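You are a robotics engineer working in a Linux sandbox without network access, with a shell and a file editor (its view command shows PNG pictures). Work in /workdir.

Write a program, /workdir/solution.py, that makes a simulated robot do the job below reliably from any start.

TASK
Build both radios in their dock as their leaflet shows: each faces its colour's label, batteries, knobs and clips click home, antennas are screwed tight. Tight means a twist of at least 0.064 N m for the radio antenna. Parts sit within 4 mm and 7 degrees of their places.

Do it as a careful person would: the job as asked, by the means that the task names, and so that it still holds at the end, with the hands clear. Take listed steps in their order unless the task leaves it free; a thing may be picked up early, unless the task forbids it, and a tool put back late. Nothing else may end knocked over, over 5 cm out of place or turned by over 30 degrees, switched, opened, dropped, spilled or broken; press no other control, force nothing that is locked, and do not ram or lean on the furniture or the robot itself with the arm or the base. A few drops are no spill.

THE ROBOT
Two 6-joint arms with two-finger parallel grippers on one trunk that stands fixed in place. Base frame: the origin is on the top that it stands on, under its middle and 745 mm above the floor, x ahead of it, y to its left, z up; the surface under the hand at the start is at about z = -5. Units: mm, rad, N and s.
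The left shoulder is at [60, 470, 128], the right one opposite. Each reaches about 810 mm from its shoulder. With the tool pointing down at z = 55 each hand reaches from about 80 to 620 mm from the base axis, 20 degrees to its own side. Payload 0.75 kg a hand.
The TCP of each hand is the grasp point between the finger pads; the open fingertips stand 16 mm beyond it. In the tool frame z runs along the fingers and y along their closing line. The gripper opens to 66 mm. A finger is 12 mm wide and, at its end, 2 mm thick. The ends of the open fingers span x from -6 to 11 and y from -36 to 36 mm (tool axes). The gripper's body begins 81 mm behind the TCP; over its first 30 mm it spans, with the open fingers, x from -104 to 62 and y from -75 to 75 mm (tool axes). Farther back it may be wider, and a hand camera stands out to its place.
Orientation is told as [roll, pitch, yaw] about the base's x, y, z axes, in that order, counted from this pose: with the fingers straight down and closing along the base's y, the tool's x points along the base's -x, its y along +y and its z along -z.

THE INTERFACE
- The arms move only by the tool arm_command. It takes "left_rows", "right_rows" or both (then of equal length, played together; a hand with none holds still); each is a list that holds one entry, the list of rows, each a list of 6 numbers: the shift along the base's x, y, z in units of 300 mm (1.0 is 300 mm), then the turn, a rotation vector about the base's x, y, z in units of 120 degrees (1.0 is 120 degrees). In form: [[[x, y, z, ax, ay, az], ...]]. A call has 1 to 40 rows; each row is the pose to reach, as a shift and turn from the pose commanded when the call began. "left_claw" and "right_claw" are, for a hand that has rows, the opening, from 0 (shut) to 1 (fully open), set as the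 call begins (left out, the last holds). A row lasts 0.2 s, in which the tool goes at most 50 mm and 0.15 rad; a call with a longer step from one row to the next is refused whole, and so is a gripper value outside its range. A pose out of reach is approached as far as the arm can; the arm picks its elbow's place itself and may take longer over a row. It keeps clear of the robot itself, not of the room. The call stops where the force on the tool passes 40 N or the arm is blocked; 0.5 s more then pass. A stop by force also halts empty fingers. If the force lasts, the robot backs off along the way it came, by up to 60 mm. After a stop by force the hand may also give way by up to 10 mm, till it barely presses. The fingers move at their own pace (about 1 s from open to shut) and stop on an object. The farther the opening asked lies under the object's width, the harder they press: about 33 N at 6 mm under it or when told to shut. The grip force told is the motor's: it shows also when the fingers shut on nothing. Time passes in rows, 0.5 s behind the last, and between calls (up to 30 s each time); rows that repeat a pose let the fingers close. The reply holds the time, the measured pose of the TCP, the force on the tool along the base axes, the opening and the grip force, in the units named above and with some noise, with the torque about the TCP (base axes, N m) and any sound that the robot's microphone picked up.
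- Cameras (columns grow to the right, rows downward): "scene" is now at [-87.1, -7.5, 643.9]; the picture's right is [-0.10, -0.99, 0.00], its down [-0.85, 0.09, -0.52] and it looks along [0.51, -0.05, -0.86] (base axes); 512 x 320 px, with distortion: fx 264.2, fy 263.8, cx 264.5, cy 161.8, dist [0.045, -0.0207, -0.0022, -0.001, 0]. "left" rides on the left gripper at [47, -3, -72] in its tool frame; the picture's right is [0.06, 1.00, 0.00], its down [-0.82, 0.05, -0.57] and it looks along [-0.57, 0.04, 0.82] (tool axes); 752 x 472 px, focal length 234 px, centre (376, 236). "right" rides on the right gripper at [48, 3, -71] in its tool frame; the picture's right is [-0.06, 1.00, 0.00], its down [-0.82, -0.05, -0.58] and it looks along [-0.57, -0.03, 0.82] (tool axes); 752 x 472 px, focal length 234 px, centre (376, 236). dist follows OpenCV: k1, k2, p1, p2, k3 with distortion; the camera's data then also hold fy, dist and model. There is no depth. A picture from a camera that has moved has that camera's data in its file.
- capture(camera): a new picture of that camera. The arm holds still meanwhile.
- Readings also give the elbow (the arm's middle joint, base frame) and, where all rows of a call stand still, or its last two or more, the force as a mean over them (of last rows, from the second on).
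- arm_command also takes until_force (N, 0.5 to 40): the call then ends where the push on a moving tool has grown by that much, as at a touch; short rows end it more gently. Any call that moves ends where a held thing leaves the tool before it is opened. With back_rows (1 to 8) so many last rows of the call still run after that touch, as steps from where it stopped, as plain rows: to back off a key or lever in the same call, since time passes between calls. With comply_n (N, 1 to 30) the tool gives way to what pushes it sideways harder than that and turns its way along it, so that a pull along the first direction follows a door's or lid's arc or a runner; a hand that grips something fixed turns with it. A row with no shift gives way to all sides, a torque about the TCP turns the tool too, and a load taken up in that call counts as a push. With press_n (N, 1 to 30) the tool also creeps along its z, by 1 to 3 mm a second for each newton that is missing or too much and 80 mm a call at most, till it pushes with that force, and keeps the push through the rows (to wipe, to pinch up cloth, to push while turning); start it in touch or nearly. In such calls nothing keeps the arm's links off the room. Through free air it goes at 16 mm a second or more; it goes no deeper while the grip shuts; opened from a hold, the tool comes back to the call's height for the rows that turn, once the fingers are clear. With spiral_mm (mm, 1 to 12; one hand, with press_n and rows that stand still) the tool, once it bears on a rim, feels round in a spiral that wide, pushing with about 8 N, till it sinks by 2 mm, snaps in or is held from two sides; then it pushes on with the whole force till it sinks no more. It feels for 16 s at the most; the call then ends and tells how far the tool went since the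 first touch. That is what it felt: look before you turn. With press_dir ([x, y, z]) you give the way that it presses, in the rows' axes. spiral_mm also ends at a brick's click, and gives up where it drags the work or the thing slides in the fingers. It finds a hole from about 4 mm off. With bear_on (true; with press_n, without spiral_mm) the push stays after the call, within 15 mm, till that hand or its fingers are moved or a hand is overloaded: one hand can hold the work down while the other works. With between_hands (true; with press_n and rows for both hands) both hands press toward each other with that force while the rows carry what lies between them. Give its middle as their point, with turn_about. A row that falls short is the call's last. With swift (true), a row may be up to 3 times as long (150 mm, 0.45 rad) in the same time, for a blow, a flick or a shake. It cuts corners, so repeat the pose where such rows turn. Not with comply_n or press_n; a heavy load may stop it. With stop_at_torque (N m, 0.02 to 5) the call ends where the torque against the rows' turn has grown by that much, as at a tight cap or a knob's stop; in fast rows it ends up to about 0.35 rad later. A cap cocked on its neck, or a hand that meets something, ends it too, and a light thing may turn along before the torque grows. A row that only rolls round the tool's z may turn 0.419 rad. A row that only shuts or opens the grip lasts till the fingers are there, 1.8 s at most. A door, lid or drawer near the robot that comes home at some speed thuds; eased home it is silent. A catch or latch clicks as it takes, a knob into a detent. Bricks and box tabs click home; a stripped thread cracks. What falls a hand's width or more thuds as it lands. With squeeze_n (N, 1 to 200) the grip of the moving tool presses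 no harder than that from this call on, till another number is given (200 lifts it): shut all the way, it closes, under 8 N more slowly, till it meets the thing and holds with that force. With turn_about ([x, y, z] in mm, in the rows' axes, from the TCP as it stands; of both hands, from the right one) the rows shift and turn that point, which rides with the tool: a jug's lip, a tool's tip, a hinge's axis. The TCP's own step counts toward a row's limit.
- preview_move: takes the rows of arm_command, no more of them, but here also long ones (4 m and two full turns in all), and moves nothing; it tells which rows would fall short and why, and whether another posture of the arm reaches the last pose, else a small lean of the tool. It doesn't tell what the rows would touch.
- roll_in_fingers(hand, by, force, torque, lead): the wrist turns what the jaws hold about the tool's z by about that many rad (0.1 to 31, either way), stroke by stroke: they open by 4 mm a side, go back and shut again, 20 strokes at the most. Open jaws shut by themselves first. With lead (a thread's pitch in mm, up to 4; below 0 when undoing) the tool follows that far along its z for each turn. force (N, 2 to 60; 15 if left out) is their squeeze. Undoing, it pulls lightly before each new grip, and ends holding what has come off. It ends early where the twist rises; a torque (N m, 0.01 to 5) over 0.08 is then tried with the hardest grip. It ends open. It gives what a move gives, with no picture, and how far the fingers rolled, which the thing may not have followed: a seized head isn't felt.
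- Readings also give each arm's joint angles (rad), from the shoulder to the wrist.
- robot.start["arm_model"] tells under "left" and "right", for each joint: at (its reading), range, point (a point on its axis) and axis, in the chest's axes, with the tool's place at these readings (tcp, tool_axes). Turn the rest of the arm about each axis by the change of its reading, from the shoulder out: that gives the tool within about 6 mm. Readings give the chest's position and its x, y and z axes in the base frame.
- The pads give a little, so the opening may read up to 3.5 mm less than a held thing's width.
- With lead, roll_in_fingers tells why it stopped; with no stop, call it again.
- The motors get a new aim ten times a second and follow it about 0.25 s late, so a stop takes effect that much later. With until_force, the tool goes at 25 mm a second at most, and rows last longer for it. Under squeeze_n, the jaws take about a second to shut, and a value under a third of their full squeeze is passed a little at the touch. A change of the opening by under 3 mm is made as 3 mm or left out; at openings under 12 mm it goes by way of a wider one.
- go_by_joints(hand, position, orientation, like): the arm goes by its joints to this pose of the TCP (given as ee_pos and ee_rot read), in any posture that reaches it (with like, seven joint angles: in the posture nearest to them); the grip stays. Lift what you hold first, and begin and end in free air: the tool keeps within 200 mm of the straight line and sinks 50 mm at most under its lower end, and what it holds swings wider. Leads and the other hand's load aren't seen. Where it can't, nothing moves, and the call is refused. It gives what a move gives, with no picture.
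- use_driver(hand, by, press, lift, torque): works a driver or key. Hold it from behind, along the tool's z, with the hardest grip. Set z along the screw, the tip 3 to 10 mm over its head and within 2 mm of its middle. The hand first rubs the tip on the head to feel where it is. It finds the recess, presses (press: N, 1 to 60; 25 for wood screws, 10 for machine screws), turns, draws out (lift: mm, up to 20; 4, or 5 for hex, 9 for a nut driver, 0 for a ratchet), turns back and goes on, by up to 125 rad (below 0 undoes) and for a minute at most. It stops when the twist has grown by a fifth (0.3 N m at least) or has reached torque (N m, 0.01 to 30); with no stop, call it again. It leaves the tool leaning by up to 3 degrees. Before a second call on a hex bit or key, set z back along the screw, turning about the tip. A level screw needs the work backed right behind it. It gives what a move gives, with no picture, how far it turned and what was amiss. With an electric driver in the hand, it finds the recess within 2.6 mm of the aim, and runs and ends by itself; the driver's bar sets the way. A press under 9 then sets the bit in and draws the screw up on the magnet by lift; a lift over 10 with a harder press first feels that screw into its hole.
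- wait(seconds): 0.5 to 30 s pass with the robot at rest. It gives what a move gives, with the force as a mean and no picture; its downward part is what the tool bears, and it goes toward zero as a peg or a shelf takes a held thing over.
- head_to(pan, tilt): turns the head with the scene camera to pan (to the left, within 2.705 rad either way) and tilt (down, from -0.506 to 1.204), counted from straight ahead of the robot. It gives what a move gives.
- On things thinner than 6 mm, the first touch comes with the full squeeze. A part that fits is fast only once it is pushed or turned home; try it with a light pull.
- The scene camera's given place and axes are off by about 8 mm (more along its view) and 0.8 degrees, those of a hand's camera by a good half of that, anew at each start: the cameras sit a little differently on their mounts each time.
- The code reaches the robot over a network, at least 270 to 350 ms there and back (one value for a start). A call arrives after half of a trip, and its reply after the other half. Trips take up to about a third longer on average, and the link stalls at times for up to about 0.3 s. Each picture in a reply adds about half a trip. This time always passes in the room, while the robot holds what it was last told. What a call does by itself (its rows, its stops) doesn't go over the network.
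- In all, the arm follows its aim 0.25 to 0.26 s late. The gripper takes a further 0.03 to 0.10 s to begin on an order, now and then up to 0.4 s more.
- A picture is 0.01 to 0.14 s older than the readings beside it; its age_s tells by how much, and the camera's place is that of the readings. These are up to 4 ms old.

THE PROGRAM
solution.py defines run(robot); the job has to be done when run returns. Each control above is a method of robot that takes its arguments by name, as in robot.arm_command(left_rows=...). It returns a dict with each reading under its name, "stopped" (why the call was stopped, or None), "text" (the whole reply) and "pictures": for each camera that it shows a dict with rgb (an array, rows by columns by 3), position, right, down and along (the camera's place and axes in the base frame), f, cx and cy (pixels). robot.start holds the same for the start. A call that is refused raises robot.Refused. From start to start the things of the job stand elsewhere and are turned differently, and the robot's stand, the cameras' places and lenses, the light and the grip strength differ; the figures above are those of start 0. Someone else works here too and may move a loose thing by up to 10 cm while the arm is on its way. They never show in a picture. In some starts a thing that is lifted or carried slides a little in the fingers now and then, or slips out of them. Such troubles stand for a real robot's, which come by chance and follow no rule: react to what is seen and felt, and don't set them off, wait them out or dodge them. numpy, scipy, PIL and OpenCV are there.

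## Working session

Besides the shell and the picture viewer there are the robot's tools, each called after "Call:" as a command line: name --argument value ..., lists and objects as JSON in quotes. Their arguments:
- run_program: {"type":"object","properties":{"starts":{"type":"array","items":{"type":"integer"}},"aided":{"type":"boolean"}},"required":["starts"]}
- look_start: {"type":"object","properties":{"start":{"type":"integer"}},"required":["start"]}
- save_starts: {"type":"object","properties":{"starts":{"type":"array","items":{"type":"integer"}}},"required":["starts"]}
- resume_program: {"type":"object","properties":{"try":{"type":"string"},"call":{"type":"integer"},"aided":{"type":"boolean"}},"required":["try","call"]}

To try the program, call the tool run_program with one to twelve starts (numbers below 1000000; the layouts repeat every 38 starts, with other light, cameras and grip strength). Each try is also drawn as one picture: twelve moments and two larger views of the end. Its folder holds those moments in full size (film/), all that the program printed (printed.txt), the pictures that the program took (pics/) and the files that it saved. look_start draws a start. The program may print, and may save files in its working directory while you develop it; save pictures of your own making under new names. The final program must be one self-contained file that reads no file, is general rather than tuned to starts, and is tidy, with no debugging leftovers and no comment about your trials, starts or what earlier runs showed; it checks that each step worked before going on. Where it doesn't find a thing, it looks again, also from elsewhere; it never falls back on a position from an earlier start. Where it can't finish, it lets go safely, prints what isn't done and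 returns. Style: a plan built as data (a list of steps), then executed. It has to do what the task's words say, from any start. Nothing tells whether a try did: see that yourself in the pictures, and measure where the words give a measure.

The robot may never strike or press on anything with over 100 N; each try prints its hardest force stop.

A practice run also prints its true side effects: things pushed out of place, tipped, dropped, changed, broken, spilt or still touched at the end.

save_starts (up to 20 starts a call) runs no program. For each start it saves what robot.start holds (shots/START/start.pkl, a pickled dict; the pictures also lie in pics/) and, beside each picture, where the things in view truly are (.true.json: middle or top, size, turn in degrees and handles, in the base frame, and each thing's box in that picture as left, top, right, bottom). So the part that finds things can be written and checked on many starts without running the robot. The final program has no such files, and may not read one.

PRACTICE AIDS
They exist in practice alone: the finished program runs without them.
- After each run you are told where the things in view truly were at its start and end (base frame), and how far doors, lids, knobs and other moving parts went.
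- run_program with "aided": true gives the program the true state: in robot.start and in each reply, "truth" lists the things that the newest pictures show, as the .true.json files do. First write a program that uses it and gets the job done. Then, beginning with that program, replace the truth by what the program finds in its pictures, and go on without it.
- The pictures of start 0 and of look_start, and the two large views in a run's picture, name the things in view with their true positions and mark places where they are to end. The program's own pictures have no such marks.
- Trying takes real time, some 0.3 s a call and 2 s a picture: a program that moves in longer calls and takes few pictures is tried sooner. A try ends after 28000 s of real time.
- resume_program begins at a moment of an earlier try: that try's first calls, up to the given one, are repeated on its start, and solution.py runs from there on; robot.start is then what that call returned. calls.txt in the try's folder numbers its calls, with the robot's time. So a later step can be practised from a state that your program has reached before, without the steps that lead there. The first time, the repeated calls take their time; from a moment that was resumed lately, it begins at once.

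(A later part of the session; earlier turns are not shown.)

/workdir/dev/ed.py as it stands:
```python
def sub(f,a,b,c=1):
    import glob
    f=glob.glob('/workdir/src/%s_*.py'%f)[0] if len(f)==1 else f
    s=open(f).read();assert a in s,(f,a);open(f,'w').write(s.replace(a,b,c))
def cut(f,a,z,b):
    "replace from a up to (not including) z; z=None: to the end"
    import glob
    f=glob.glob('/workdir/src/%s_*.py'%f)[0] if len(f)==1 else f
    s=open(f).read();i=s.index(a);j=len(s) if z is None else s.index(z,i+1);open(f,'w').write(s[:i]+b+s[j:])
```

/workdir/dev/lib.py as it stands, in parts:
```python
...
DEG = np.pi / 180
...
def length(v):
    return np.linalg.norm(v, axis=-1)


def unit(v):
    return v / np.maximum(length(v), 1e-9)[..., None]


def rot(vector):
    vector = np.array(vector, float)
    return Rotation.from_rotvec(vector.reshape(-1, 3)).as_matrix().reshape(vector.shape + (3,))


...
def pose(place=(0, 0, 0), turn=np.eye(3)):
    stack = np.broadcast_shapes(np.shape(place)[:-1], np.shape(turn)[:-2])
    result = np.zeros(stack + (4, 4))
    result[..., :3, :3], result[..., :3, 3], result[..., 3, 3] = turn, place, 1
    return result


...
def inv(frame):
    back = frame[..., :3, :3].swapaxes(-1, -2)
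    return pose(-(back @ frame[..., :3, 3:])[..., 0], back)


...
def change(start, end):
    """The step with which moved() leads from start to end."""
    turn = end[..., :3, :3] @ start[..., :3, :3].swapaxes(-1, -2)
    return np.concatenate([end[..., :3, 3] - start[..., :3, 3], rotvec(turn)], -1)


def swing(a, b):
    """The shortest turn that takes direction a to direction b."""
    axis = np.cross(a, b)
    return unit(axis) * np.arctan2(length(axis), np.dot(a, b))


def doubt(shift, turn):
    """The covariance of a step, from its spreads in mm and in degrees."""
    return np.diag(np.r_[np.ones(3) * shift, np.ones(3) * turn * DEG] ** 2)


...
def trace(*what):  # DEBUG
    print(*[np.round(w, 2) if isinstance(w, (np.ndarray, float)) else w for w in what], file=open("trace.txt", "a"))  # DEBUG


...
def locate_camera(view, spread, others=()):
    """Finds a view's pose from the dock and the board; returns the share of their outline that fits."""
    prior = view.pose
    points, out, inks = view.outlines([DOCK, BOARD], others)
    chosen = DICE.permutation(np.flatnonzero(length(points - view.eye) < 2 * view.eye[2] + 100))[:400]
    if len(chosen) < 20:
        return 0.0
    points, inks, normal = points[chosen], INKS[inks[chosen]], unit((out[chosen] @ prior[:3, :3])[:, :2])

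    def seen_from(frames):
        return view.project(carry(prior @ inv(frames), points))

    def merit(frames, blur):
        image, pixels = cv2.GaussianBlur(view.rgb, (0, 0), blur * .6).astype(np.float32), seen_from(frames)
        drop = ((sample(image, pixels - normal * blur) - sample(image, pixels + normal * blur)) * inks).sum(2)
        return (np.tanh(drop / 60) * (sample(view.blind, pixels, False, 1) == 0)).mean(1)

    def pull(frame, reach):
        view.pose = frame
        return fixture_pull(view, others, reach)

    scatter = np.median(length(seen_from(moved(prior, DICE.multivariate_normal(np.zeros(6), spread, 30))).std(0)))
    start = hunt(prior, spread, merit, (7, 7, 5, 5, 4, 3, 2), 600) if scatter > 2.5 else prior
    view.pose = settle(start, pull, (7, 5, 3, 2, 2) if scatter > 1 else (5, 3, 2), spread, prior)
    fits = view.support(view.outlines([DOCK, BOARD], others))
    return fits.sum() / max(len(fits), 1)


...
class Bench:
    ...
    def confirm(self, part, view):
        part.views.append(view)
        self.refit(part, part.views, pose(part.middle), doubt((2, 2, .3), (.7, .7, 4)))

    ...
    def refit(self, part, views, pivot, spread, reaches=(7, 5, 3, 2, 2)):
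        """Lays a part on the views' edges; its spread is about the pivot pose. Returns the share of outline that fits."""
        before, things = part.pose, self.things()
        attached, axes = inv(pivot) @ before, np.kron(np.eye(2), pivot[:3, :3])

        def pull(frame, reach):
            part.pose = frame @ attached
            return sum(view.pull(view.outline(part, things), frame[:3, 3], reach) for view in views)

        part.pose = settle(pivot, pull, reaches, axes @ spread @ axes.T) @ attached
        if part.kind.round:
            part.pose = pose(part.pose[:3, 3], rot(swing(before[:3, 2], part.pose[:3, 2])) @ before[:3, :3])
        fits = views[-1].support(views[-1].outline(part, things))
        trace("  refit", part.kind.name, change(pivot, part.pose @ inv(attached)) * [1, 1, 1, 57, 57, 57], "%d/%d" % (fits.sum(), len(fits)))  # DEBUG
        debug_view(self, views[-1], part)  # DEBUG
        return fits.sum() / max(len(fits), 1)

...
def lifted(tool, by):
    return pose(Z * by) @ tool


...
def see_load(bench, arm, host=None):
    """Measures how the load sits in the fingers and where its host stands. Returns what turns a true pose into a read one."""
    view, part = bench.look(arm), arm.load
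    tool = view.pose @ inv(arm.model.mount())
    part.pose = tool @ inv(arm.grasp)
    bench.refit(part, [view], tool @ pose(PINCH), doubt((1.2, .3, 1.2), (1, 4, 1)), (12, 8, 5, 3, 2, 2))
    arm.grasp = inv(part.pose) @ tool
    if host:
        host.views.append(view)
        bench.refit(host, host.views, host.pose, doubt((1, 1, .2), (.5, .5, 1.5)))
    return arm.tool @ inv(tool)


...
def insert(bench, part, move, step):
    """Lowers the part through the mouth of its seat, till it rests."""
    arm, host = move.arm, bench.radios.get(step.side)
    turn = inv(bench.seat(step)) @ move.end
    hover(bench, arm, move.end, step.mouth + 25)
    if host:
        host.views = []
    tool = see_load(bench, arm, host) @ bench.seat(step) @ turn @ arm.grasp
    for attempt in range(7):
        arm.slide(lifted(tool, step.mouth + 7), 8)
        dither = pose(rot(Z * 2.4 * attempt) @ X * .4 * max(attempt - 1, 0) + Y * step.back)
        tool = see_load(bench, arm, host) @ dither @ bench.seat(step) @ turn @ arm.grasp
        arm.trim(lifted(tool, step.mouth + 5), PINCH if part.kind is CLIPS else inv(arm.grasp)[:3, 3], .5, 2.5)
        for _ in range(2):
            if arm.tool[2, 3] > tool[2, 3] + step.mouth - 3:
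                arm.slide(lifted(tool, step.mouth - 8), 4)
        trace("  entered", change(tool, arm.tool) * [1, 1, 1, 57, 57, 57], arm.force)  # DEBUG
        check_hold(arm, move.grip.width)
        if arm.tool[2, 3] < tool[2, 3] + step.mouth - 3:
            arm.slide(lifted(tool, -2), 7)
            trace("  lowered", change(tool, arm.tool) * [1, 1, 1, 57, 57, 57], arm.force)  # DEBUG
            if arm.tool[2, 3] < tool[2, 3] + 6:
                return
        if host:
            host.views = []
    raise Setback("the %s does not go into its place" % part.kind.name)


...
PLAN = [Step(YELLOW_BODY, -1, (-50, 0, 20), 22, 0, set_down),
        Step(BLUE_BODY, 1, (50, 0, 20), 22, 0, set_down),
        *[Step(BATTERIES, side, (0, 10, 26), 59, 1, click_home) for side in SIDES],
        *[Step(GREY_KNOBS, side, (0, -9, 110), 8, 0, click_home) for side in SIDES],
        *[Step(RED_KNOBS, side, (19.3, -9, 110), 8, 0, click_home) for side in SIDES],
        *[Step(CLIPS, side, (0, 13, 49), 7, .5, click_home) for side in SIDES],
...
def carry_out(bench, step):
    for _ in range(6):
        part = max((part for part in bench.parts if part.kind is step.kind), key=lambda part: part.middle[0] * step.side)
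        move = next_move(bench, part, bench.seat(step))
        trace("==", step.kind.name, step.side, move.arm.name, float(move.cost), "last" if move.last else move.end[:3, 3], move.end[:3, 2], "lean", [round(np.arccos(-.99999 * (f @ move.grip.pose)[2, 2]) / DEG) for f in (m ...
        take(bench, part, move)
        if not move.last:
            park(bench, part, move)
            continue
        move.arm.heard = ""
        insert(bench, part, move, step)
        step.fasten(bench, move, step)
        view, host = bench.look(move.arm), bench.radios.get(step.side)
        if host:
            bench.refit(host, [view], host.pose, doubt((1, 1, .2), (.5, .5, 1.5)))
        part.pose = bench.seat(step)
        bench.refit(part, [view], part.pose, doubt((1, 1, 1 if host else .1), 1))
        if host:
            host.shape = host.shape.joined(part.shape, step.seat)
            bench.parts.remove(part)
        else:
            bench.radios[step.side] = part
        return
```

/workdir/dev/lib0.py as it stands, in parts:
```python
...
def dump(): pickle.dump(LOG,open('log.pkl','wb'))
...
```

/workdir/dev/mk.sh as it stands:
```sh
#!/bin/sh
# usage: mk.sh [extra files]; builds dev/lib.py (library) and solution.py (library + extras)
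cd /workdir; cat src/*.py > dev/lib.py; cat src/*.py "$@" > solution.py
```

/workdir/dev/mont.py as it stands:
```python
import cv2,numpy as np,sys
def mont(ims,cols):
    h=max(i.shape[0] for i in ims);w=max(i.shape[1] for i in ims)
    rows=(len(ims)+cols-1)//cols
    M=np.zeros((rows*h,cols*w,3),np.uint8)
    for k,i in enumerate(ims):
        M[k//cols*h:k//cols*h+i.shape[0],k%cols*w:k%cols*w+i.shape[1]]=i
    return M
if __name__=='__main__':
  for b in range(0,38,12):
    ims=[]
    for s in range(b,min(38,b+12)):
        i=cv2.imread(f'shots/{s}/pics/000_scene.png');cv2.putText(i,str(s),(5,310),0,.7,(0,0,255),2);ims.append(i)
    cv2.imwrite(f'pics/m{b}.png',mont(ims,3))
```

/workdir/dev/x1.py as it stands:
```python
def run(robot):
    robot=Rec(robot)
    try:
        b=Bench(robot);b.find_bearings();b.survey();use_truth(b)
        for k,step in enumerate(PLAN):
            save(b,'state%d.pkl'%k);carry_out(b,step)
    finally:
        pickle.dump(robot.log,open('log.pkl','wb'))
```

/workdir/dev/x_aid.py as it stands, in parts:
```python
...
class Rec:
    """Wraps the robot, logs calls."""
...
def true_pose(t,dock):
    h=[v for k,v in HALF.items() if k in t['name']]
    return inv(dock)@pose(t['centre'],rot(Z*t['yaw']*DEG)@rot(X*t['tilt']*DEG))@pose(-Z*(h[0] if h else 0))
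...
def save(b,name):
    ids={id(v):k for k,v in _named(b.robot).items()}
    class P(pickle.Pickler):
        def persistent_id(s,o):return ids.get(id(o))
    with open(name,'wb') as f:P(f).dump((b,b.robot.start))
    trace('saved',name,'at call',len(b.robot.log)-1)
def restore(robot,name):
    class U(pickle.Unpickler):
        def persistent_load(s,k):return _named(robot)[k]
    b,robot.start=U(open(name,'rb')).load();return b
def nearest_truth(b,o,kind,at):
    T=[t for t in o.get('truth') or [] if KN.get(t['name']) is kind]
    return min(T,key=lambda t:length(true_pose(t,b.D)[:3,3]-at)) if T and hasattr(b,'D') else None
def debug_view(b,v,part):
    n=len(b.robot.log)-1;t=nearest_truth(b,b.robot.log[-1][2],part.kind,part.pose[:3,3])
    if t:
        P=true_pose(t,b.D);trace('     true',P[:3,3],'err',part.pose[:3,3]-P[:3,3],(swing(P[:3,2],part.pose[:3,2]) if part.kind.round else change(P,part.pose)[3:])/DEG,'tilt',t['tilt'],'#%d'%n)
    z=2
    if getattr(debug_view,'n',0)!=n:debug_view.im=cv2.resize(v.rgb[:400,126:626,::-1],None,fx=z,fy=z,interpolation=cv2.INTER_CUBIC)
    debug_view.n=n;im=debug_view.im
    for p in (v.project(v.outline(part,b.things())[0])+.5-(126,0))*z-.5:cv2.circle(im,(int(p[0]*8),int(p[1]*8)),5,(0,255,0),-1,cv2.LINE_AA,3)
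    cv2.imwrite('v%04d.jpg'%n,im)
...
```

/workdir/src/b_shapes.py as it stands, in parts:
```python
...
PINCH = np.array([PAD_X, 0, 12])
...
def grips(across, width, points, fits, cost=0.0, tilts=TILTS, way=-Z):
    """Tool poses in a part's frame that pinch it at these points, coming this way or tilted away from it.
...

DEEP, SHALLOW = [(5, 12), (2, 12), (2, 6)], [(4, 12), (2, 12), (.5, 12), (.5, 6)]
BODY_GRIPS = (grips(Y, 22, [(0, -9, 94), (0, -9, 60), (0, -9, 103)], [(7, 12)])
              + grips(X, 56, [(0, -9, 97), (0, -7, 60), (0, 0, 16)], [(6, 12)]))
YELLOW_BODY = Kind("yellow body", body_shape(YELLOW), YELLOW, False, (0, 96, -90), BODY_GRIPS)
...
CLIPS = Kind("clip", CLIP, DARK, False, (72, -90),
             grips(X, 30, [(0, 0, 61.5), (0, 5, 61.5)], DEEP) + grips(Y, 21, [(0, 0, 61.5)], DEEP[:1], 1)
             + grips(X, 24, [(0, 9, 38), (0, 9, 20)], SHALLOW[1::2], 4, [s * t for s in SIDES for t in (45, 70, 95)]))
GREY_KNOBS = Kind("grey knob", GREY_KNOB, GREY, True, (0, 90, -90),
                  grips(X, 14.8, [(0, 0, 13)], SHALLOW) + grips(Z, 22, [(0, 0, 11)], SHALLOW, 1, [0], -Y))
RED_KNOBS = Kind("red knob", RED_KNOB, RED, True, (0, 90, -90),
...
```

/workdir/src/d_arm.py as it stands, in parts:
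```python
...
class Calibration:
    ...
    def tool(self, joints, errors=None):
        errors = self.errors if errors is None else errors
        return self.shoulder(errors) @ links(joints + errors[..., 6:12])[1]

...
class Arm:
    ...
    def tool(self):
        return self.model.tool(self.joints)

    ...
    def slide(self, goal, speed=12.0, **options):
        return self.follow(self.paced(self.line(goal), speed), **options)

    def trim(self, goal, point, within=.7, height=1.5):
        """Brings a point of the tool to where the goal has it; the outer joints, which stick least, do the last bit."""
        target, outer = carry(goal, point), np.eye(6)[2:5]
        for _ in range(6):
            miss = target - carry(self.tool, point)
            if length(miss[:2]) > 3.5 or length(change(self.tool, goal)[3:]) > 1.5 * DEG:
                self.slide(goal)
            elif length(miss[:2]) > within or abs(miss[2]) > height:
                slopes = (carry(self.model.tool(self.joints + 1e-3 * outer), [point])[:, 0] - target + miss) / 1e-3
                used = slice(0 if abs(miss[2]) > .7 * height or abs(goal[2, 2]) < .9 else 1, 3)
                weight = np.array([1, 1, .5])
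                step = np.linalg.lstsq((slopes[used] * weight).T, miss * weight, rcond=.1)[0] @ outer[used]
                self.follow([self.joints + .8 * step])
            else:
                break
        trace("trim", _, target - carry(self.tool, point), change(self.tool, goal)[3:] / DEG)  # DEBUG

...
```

```bash
cd /workdir; cut -c1-170 runs/019_start4/trace.txt | head -88; ls runs/019_start4/v*
```

```text
saved state0.pkl at call 42
== yellow body -1 left 5.84 last [0. 0. 1.] lean [0, 0] (56, 66.0, 0.0)
  refit yellow body [-0.3 -1.1  0.4 -0.   0.1  0.4] 118/145
     true [-365.2  -72.7   -0.5] err [-0.3 -1.1  0.3] [-0.   0.1  0.4] tilt 0 #44
trim 0 [ 0.7 -0.2 -2.6] [-0.3  0.2 -0.1]
trim 1 [-0.8  0.2 -0.2] [ 0.4  0.4 -0.5]
  gripped 55.5 [-0.5 -0.   0.2  0.3 -0.2  0. ]
  refit yellow body [-0.1  0.7  1.9  0.5  0.5 -0.2] 120/124
     true [-48.1   4.   65.5] err [-0.1 -0.6  0.9] [-0.7  0.6 -0.2] tilt 1 #53
  refit yellow body [-0.   0.1  0.2 -0.1 -0.1 -0.1] 124/124
     true [-50.7  -1.3  46.5] err [ 0.4 -0.1  0.6] [-0.2  0.1  0.4] tilt 0 #55
trim 5 [0.1 1.  0.7] [ 0.1 -0.  -0.1]
  entered [-0.8 -0.5 15.3  0.2  0.   0. ] [ 0.4 -2.3  1. ]
  lowered [-0.  -0.3  1.   0.3 -0.2  0.1] [-0.5 -1.1  2.1]
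  refit yellow body [-0.   0.7  0.   0.3  0.1  0.2] 108/109
     true [-49.9   0.8  19.5] err [-0.1 -0.1  0.5] [0.3 0.1 0.5] tilt 0 #66
saved state1.pkl at call 66
== blue body 1 right 5.45 last [0. 0. 1.] lean [0, 0] (56, 66.0, 0.0)
  refit blue body [-0.1 -0.3  0.5  0.4 -0.   0.1] 142/145
     true [ 191.  -108.1   -0.5] err [-0.   0.1  0.5] [ 0.4 -0.   0.1] tilt 0 #69
trim 0 [ 0.1 -0.9  2. ] [0.  0.2 0.1]
trim 0 [-0.2 -1.   0.5] [ 0.   0.  -0.2]
  gripped 55.5 [ 0.6  0.  -1.3 -0.  -0.1  0. ]
  refit blue body [ 0.   0.1  0.5  0.1 -0.5  0. ] 120/120
     true [49.6  1.6 66.5] err [ 1.4 -1.6  0.7] [-1.  -0.6 -0.4] tilt 1 #76
  refit blue body [ 0.1  0.1  0.1 -0.1  0.1  0.1] 121/121
     true [48.7 -0.6 46.5] err [ 0.7 -0.6  1.2] [-0.2 -0.1  0.5] tilt 0 #78
trim 5 [ 0.2  0.7 -0.5] [ 0.1  0.2 -0.1]
  entered [-0.5 -0.3 16.1  0.   0.1  0.1] [0.8 2.5 1.1]
  lowered [-0.3 -0.7  0.5 -0.1 -0.   0.1] [ 1.5  2.2 14.3]
  refit blue body [-0.1 -0.5  0.   0.4 -0.2 -0. ] 109/109
     true [49.7 -0.5 19.5] err [0.2 0.  0.5] [ 0.4 -0.2  0.3] tilt 0 #89
saved state2.pkl at call 89
== battery -1 left 32.89 [-175.   -69.9   -0.6] [0. 0. 1.] lean [15, 75] (48, 60, 1.5)
  refit battery [-0.1 -0.2  0.7 -0.   0.2  0.3] 142/148
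     true [-230.7  -87.1    7.5] err [ 0.1 -0.1  0.7] [-0.   0.2  0.3] tilt 90 #92
trim 1 [ 0.6 -0.3  0. ] [ 0.5 -0.1 -0.1]
trim 2 [-0.4 -0.1  1.1] [ 0.1  0.2 -0.1]
  gripped 47.1 [ 0.6  0.  -1.  -0.2 -0.  -0. ]
  refit battery [ 0.2 -0.6 -0.1 -0.2  0.5 -0. ] 113/117
     true [-171.6  -78.3   33.5] err [-0.1  0.  -0.1] [0.3 0.5 0.2] tilt 1 #102
trim 2 [0.6 0.  0.2] [-0.8 -0.9  0.7]
  parked [-1.   0.6  0.4  0.1  0.1  0.1] [0.2 5.  2.9]
== battery -1 left 13.41 last [ 0. -0.  1.] lean [0, 0] (48, 60, 0.0)
  refit battery [-1.7  1.   0.2 -0.1 -0.   0.3] 144/144
     true [-176.7  -69.1   -0.5] err [-0.1  0.2  0.1] [-0.1 -0.   0.7] tilt 0 #110
trim 0 [ 0.5 -0.1 -0.1] [ 0.2 -0.3 -0.1]
trim 0 [ 0.1 -0.7  1. ] [-0.1  0.1 -0.1]
  gripped 47.1 [ 0.3  0.  -1.3 -0.   0.1  0. ]
  refit battery [-0.  -0.3 -0.1  2.7 -0.2 -0.1] 42/123
     true [-50.   22.5 114.5] err [-0.   1.2 10.8] [ 1.8  0.3 -0.5] tilt 1 #117
  refit yellow body [-0.2  0.2  0.  -0.  -0.  -0. ] 7/7
     true [-49.9   0.8  19.5] err [-0.3  0.1  0.5] [0.3 0.  0.5] tilt 0 #117
  refit battery [ 0.1 -0.5 -0.2  0.3 -0.2  0. ] 51/122
     true [-49.8  11.8 101.5] err [ 0.5 -0.9 10.8] [-2.3 -0.4 -0.5] tilt 3 #119
  refit yellow body [ 0.6 -0.9 -0.   0.3  0.1  0.1] 47/47
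     true [-49.7  -0.2  20.5] err [ 0.1  0.2 -0.5] [-0.4  0.1 -0.3] tilt 1 #119
trim 0 [-0.3 -0.2 -2.2] [-0.1  0.6  0.2]
  entered [-0.8  0.5 55.2  0.1 -0.   0.2] [ 3.4 -4.5  1.7]
  lowered [-1.4  3.6 13.1  1.5 -1.9  0.6] [ 2.5 -1.7 15.2]
  [122 arm_command] heard: snap
  refit battery [-0.1 -0.  -0.4  0.6  0.   0.2] 71/122
     true [-52.4   8.2  86.6] err [-1.1 -1.9  9.7] [-4.1  2.   0.8] tilt 4 #123
  refit yellow body [-0.  0.  0. -0. -0.  0.] 4/49
     true [-53.   -2.4  58.8] err [  3.3   2.4 -38.8] [-5.4  0.1  0.7] tilt 6 #123
trim 5 [ 0.4 -0.6 -1.6] [ 0.  -1.   0.4]
  entered [ 0.8  0.5 40.7 -0.8  1.   0.1] [  7.1 -11.   -0.1]
  lowered [-1.3  1.4  9.7  0.7 -1.2  0.2] [ 5.2 -6.1  6.4]
  refit battery [-0.1 -0.3 -0.5  0.2 -0.   0. ] 70/122
     true [-49.7  10.2 105.5] err [ 0.6 -0.8  8.9] [-1.1 -0.7 -0.2] tilt 2 #133
  refit yellow body [-0.1  0.6  0.  -0.2 -0.   0.1] 25/55
     true [-49.4  -3.2  78.5] err [ -0.4   3.8 -58.5] [-1.6  0.1 -0.2] tilt 2 #133
trim 5 [0.5 0.1 0.8] [-0.8  0.4 -0.1]
  entered [ 1.5 -0.5 48.9 -0.1 -0.1  0.1] [-1.6  1.6 -0.9]
  lowered [ 0.8  1.7  8.6  0.5 -0.9 -0.2] [ 1.2  1.  16.1]
  refit battery [-0.1 -0.6  0.8  1.1  0.2 -0. ] 82/121
     true [-52.9  13.2  88.6] err [ 0.1 -2.6  9.5] [-3.4  1.4 -0.2] tilt 4 #143
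  refit yellow body [ 0.1 -0.  -0.   0.   0.   0. ] 5/44
     true [-52.6  -0.5  62.5] err [  2.9   1.  -42.5] [-1.6  0.1  0.8] tilt 2 #143
trim 5 [-0.7  0.2 -2.2] [ 0.  -0.3  0.1]
  entered [ 1.8  1.9 44.  -0.2  0.4 -0.2] [  6.2 -10.9  -0.4]
  lowered [-1.4  0.4  9.5  0.7 -0.9  0.1] [ 1.4 -1.2  7.7]
  refit battery [-0.1 -0.1  0.2  0.   0.1  0. ] 84/121
     true [-52.1  15.3 101.6] err [ 0.4 -2.7  9.1] [-3.7  0.7 -0. ] tilt 4 #153
  refit yellow body [-0.8 -0.3 -0.   0.1 -0.2 -0.1] 16/43
     true [-51.7  -0.4  74.5] err [  1.3   0.7 -54.5] [-0.5 -0.  -0.2] tilt 1 #153
trim 5 [1.  0.7 0.1] [ 0.8 -0.9 -0.1]
  entered [ 1.6  2.3 43.4 -0.4  0.5  0.2] [  7.3 -11.7   0.6]
runs/019_start4/v0044.jpg
runs/019_start4/v0053.jpg
runs/019_start4/v0055.jpg
runs/019_start4/v0066.jpg
runs/019_start4/v0069.jpg
runs/019_start4/v0076.jpg
runs/019_start4/v0078.jpg
runs/019_start4/v0089.jpg
runs/019_start4/v0092.jpg
runs/019_start4/v0102.jpg
runs/019_start4/v0110.jpg
runs/019_start4/v0117.jpg
runs/019_start4/v0119.jpg
runs/019_start4/v0123.jpg
runs/019_start4/v0133.jpg
runs/019_start4/v0143.jpg
runs/019_start4/v0153.jpg
runs/019_start4/v0163.jpg
runs/019_start4/v0171.jpg
```

```bash
cd /workdir; cat > dev/vs.py <<'E'
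import sys,cv2
sys.path.insert(0,'/workdir/dev')
from mont import mont
r=sys.argv[1];n=sys.argv[2:];c=min(len(n),3 if len(n)>4 else 2);s=min(1,1300/800/c)
ims=[]
for k in n:
    im=cv2.resize(cv2.imread('/workdir/runs/%s/v%04d.jpg'%(r,int(k)))[:640],None,fx=s,fy=s,interpolation=cv2.INTER_AREA);cv2.putText(im,k,(3,14),0,.5,(0,0,255),1);ims.append(im)
cv2.imwrite('/workdir/pics/a.png',mont(ims,c))
E
python dev/vs.py 019_start4 102 110 117 119
```

```text
(no output)
```

View /workdir/pics/a.png

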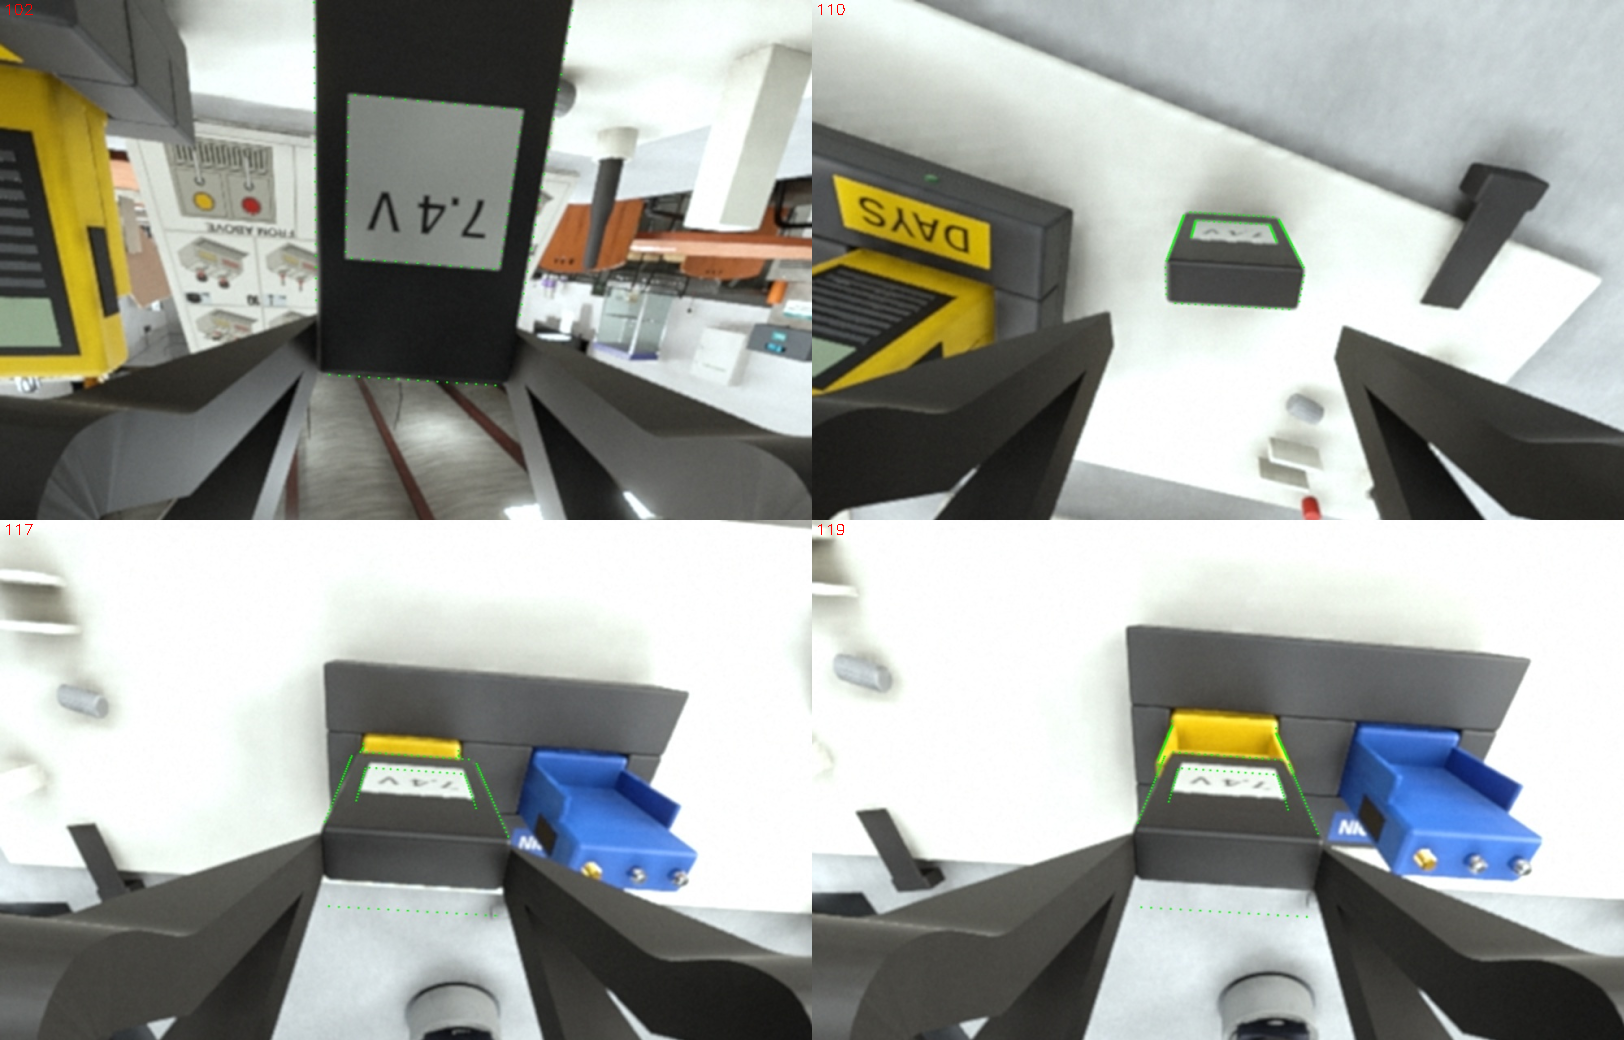

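```bash
cd /workdir/dev; python - <<'E'
from ed import *
cut('i',"    part.pose = tool @ inv(arm.grasp)\n    bench.refit","    if host:",'''    down, spread, fits = unit(-tool[2, :3] * (1, 0, 1)), doubt((.6, .3, .6), (1, 4, 1)), []
    spread[:3, :3] += 9 * np.outer(down, down)
    for turned, slid in itertools.product((0, -12, 12), (0, 6, 12, 18, -6)):
        part.pose = tool @ pose(PINCH + down * slid, rot(Y * turned * DEG)) @ pose(-PINCH) @ inv(arm.grasp)
        fits.append((bench.refit(part, [view], tool @ pose(PINCH), spread, (10, 7, 5, 3, 2, 2)), part.pose))
        if fits[-1][0] > .9:
            break
    share, part.pose = max(fits, key=lambda fit: fit[0] - .01 * length((fit[1] @ arm.grasp - tool)[:3, 3]))
    debug_view(bench, view, part, share, change(pose(PINCH), inv(tool) @ part.pose @ arm.grasp @ pose(PINCH)))  # DEBUG
    arm.grasp = inv(part.pose) @ tool
''')
cut('g','        trace("  refit"',"        return fits","")
sub('g',"        self.refit(part, part.views, pose(part.middle), doubt((2, 2, .3), (.7, .7, 4)))","        share = self.refit(part, part.views, pose(part.middle), doubt((2, 2, .3), (.7, .7, 4)))\n        debug_view(self, view, part, share)  # DEBUG")
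sub('i',"        bench.refit(host, host.views, host.pose, doubt((1, 1, .2), (.5, .5, 1.5)))","        share = bench.refit(host, host.views, host.pose, doubt((.5, .5, .1), (.3, .3, 1)))\n        debug_view(bench, view, host, share)  # DEBUG")
sub('j',"        bench.refit(part, [view], part.pose, doubt((1, 1, 1 if host else .1), 1))","        share = bench.refit(part, [view], part.pose, doubt((1, 1, 1 if host else .1), 1))\n        debug_view(bench, view, part, share)  # DEBUG\n        (host or part).views = [view]")
sub('i',"    if host:\n        host.views = []\n    tool","    tool")
sub('i',"if arm.tool[2, 3] < tool[2, 3] + 6:","if arm.tool[2, 3] < tool[2, 3] + 6 or \"snap\" in arm.heard:")
sub('i',"if arm.tool[2, 3] < tool[2, 3] + step.mouth - 3:\n            arm.slide(lifted(tool, -2)","if arm.tool[2, 3] < tool[2, 3] + step.mouth - 3 or \"snap\" in arm.heard:\n            arm.slide(lifted(tool, -2)")
sub('i',"[:3, 3], .5, 2.5)","[:3, 3], .6 if part.kind.round else .9, 2.5)")
sub('d','        trace("trim", _,','        _ > 3 and trace("trim", _,')
cut('/workdir/dev/x_aid.py',"def debug_view","    z=2\n",'''def debug_view(b,v,part,share,step=None):
    n=len(b.robot.log)-1;t=nearest_truth(b,b.robot.log[-1][2],part.kind,part.pose[:3,3]);o=['  #%d'%n,part.kind.name,'%.2f'%share]
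    if step is not None:o+=['moved',step*[1,1,1,57,57,57]]
    if t:
        P=true_pose(t,b.D);o+=['true',P[:3,3],t['tilt'],'err',np.r_[part.pose[:3,3]-P[:3,3],(swing(P[:3,2],part.pose[:3,2]) if part.kind.round else change(P,part.pose)[3:])/DEG]]
    trace(*o)
''')
cut('a',"    print(*[np.round",None,'''    print(*["(" + " ".join("%g" % (round(x, 1) + 0) for x in w) + ")" if isinstance(w, np.ndarray) else round(w, 2) if isinstance(w, float) else w for w in what], file=open("trace.txt", "a"))  # DEBUG
''')
sub('b',"DEEP, SHALLOW = [(5, 12), (2, 12), (2, 6)], [(4, 12), (2, 12), (.5, 12), (.5, 6)]","DEEP, SHALLOW = [(7, 12), (3, 12), (2, 6)], [(6, 12), (3, 12), (.5, 12), (.5, 6)]")
sub('b',"grips(X, 14.8, [(0, 0, 13)]","grips(X, 14.8, [(0, 0, 11), (0, 0, 15)]")
sub('b',"[(0, -9, 94), (0, -9, 60), (0, -9, 103)], [(7, 12)]","[(0, -9, 94), (0, -9, 60), (0, -9, 103)], [(18, 12), (7, 12)]")
sub('b',"[(0, -9, 97), (0, -7, 60), (0, 0, 16)], [(6, 12)]","[(0, -9, 97), (0, -7, 50), (0, 0, 16)], [(6, 12)], 1")
sub('b',"[(0, 0, 61.5), (0, 5, 61.5)], DEEP)","[(0, 0, 61.5), (0, 5, 61.5)], [(13, 12)] + DEEP)")
open('x2.py','w').write('''def run(robot):
    robot=Rec(robot)
    try:
        b=restore(robot,'/workdir/runs/RUN/stateK.pkl')
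        for k,step in list(enumerate(PLAN))[K:]:
            save(b,'state%d.pkl'%k);carry_out(b,step)
    finally:
        pickle.dump(robot.log,open('log.pkl','wb'))
''')
E
sh mk.sh dev/x_aid.py dev/x1.py
```

```text
(no output)
```

Call:
run_program --starts '[4]' --aided true

```text
start 4: the program crashed; ended at 394 s after 160 calls; force stops 0; side effects: tw battery n is still touched; picture: runs/020_start4/film.png
truly, at the start (base frame, mm): yellow radio body middle [248.0, 362.0, 67.0], turned -161.0 degrees; blue radio body middle [158.0, -188.0, 67.0], turned 90.0 degrees; battery pack middle [259.0, 235.0, 16.0], turned 98.0 degrees; grey channel knob middle [331.0, 248.0, 16.0], turned 162.0 degrees; red volume knob middle [430.0, 290.0, 17.0], turned -135.0 degrees; belt clip middle [212.0, 297.0, 6.0], turned -86.0 degrees; radio antenna middle [388.0, 328.0, 51.0], turned -96.0 degrees; battery pack middle [162.0, -353.0, 16.0], turned -139.0 degrees; grey channel knob middle [151.0, -40.0, 6.0], turned -176.0 degrees; red volume knob middle [233.0, -132.0, 17.0], turned -122.0 degrees; belt clip middle [345.0, -221.0, 12.0], turned 112.0 degrees; radio antenna middle [320.0, -359.0, 51.0], turned -96.0 degrees; radio leaflet middle [534.0, -320.0, 131.0], turned -104.0 degrees
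truly, at the end (base frame, mm): yellow radio body middle [309.0, 38.0, 70.0], turned -98.0 degrees; blue radio body middle [253.0, -55.0, 87.0], turned -96.0 degrees; battery pack middle [301.0, 39.0, 111.0], turned -96.0 degrees; grey channel knob middle [331.0, 248.0, 16.0], turned 162.0 degrees; red volume knob middle [430.0, 290.0, 17.0], turned -135.0 degrees; belt clip middle [212.0, 297.0, 6.0], turned -86.0 degrees; radio antenna middle [388.0, 328.0, 51.0], turned -96.0 degrees; battery pack middle [307.0, -59.0, 90.0], turned -96.0 degrees; grey channel knob middle [151.0, -40.0, 6.0], turned -176.0 degrees; red volume knob middle [233.0, -132.0, 17.0], turned -122.0 degrees; belt clip middle [345.0, -221.0, 12.0], turned 112.0 degrees; radio antenna middle [320.0, -358.0, 51.0], turned -96.0 degrees; twin radio dock middle [284.0, -8.0, 29.0], turned -96.0 degrees; white parts board middle [294.0, -9.0, 34.0], turned -96.0 degrees; radio leaflet middle [534.0, -320.0, 131.0], turned -104.0 degrees; sauce pump leaflet middle [619.0, 184.0, 131.0], turned -96.0 degrees
Traceback (most recent call last):
  File "solution.py", line 1329, in run
    save(b,'state%d.pkl'%k);carry_out(b,step)
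                            ~~~~~~~~~^^^^^^^^
  File "solution.py", line 1241, in carry_out
    step.fasten(bench, move, step)
    ~~~~~~~~~~~^^^^^^^^^^^^^^^^^^^
  File "solution.py", line 1193, in click_home
    raise Setback("the %s did not click home" % step.kind.name)
lib.Setback: the battery did not click home
```

```bash
cd /workdir; sed -n '/state2/,$p' runs/020_start4/trace.txt | cut -c1-170 | head -130
```

```text
saved state2.pkl at call 79
== battery -1 left 33.37 (-175 -69.9 -0.6) (0 0 1) lean [15, 75] (48, 60, 1.5)
  #82 battery 0.98 true (-230.7 -87.1 7.5) 90 err (0.2 -0.1 0.7 0 0.1 0.3)
  gripped 47.1 (-1 0 -1.8 0.1 -0.3 0)
  #89 battery 0.98 moved (-0.1 -0.1 -0.3 0 -0.1 0.4) true (-173.9 -76.8 33.5) 0 err (0.4 -0.9 -0.1 -0.4 0.2 0.4)
  parked (0.2 0.6 0.6 0.2 0.4 -0.3) (-1.8 6.3 6.9)
== battery -1 left 13.48 last (0 0 1) lean [0, 0] (48, 60, 0.0)
  #96 battery 1.00 true (-176.7 -69.1 -0.5) 0 err (0.7 0.2 0.1 0 0 0.1)
  gripped 47.1 (0.2 0 -1.9 0.1 -0.3 0)
  #103 battery 0.74 moved (-0.4 -0.1 9.9 0.1 -1.3 -0.1) true (-49.9 21.5 120.5) 1 err (-0.2 -3.6 -4.9 -2.9 1 0.5)
  #103 yellow body 0.68 true (-48.9 0.8 19.5) 0 err (-0.9 -0.5 0.5 -0.1 0.2 0.5)
  #105 battery 0.74 moved (-0.3 -0.1 -1.6 0 0.5 0) true (-48 12.7 117.5) 1 err (-0.5 -1.3 -3.5 -0.5 0.1 -0.4)
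  #105 yellow body 0.94 true (-48.9 0.8 19.5) 0 err (-0.7 -0.6 0.5 -0.2 0.2 0.4)
trim 4 (0 -0.4 -1.1) (-0.7 -0.1 -0.2)
  entered (0.7 0.9 49 0.2 -0.1 -0.2) (5 -10.1 2.5)
  lowered (-1.2 -0.2 10.2 0.6 -0.9 -0.3) (1 -0.3 5.1)
  #113 battery 0.99 moved (0 0 -3.8 -0.4 0.9 0) true (-49.1 12.9 110.5) 0 err (-0.2 -0.4 -0.3 0.6 0.1 0.6)
  #113 yellow body 0.16 true (-48.9 1.9 70.5) 1 err (-0.9 -1.5 -50.5 -1.2 0.1 -0.6)
  [114 arm_command] heard: snap
  [115 arm_command] heard: pop
  entered (0.4 -0.6 49.7 0 0.2 0) (1.9 -4.8 1.3)
  lowered (1.2 0.7 17.3 1 -1.5 0.2) (-0.8 2.1 24.3)
  #119 battery 0.33 true (-48 12 63.5) 0 err (-1 -1.4 -17.5 -0.2 0.7 0.3)
saved state3.pkl at call 119
== battery 1 right 37.54 (174.9 -70.1 -0.6) (0 0 1) lean [52, 38] (48, 54, 3.0)
  #122 battery 0.74 true (381.5 -59.5 7.5) 90 err (0.7 0.4 -0.1 -0.2 0 0.3)
  gripped 47.1 (-0.5 0 0.2 -0.1 0.1 0)
  #129 battery 0.99 moved (1.5 0 -0.4 0.1 -0.2 0.2) true (180.8 -62.3 35.5) 1 err (-0.1 0.1 0.4 0.3 -0.1 -0.2)
  parked (-0.7 -0.9 0.9 -0.2 0.5 -0.1) (-6.4 -10.8 19.1)
== battery 1 right 12.95 last (0 0 1) lean [0, 1] (48, 60, 0.0)
  #137 battery 1.00 true (173.3 -71.6 -0.5) 0 err (0.6 0.7 0 0.5 -0.1 0.1)
  gripped 47.1 (0.5 0 0.4 -0.1 0.1 0)
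  #145 battery 0.84 moved (-0.1 0.2 3.9 0.2 -1.2 0.1) true (47.7 20.1 126.5) 1 err (0.7 -3.5 -3.7 -2 -0.4 0)
  #145 blue body 1.00 true (48.6 0.4 19.5) 0 err (1.1 0.6 0.5 0.6 -0.3 0.3)
  #147 battery 0.86 moved (0 0.1 -3.7 0.3 1.2 0.1) true (49.4 13.3 115.5) 1 err (0.5 -1 0.8 0.6 -0.2 -0.4)
  #147 blue body 1.00 true (48.6 0.4 19.5) 0 err (1 0.6 0.5 0.5 -0.3 0.2)
  entered (0.9 -1.8 53.7 0 0.3 -0.1) (1 2 1.8)
  lowered (1.2 0.4 11.4 0.4 1.1 -0.1) (-0.5 -0.1 20.5)
  #153 battery 0.93 moved (-0.1 0 0.1 0.1 -0.1 0.1) true (50.6 12.1 97.5) 2 err (0.7 -2.3 0.4 -2.3 -1.3 -0.3)
  #153 blue body 0.27 true (50.8 20.4 61.5) 90 err (-1.3 -19.3 -41.5 -89.5 0.2 -0.1)
  entered (-1.7 1.6 45 -0.3 -0.8 -0.1) (5.3 9 1.4)
  lowered (2.5 9.1 5 1.1 0.5 -0.4) (5.3 2.9 4.9)
  pressed 20  (0.3 12.4 -1.1) (1 -2.1 21)
  pressed 30  (-3.3 13.2 -1.4) (0.6 -4.6 31.3)
  pressed 30  (-4 13.3 -1.5) (0.4 -5.7 31.6)
```

```bash
cd /workdir; cat > dev/vs.py <<'E'
import sys,cv2
sys.path.insert(0,'/workdir/dev')
from mont import mont
import os
r=sys.argv[1];n=sys.argv[2:];x0,y0,x1,y1=eval(os.environ.get('BOX','300,180,720,520'));c=min(len(n),3 if len(n)!=4 else 2);s=min(1,1300/(x1-x0)/c)
ims=[]
for k in n:
    im=cv2.resize(cv2.imread('/workdir/runs/%s/v%04d.jpg'%(r,int(k)))[y0:y1,x0:x1],None,fx=s,fy=s,interpolation=cv2.INTER_AREA);cv2.putText(im,k,(3,14),0,.5,(0,0,255),1);ims.append(im)
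cv2.imwrite('/workdir/pics/a.png',mont(ims,c))
E
python dev/vs.py 020_start4 103 105 113 145 147 119
```

```text
(no output)
```

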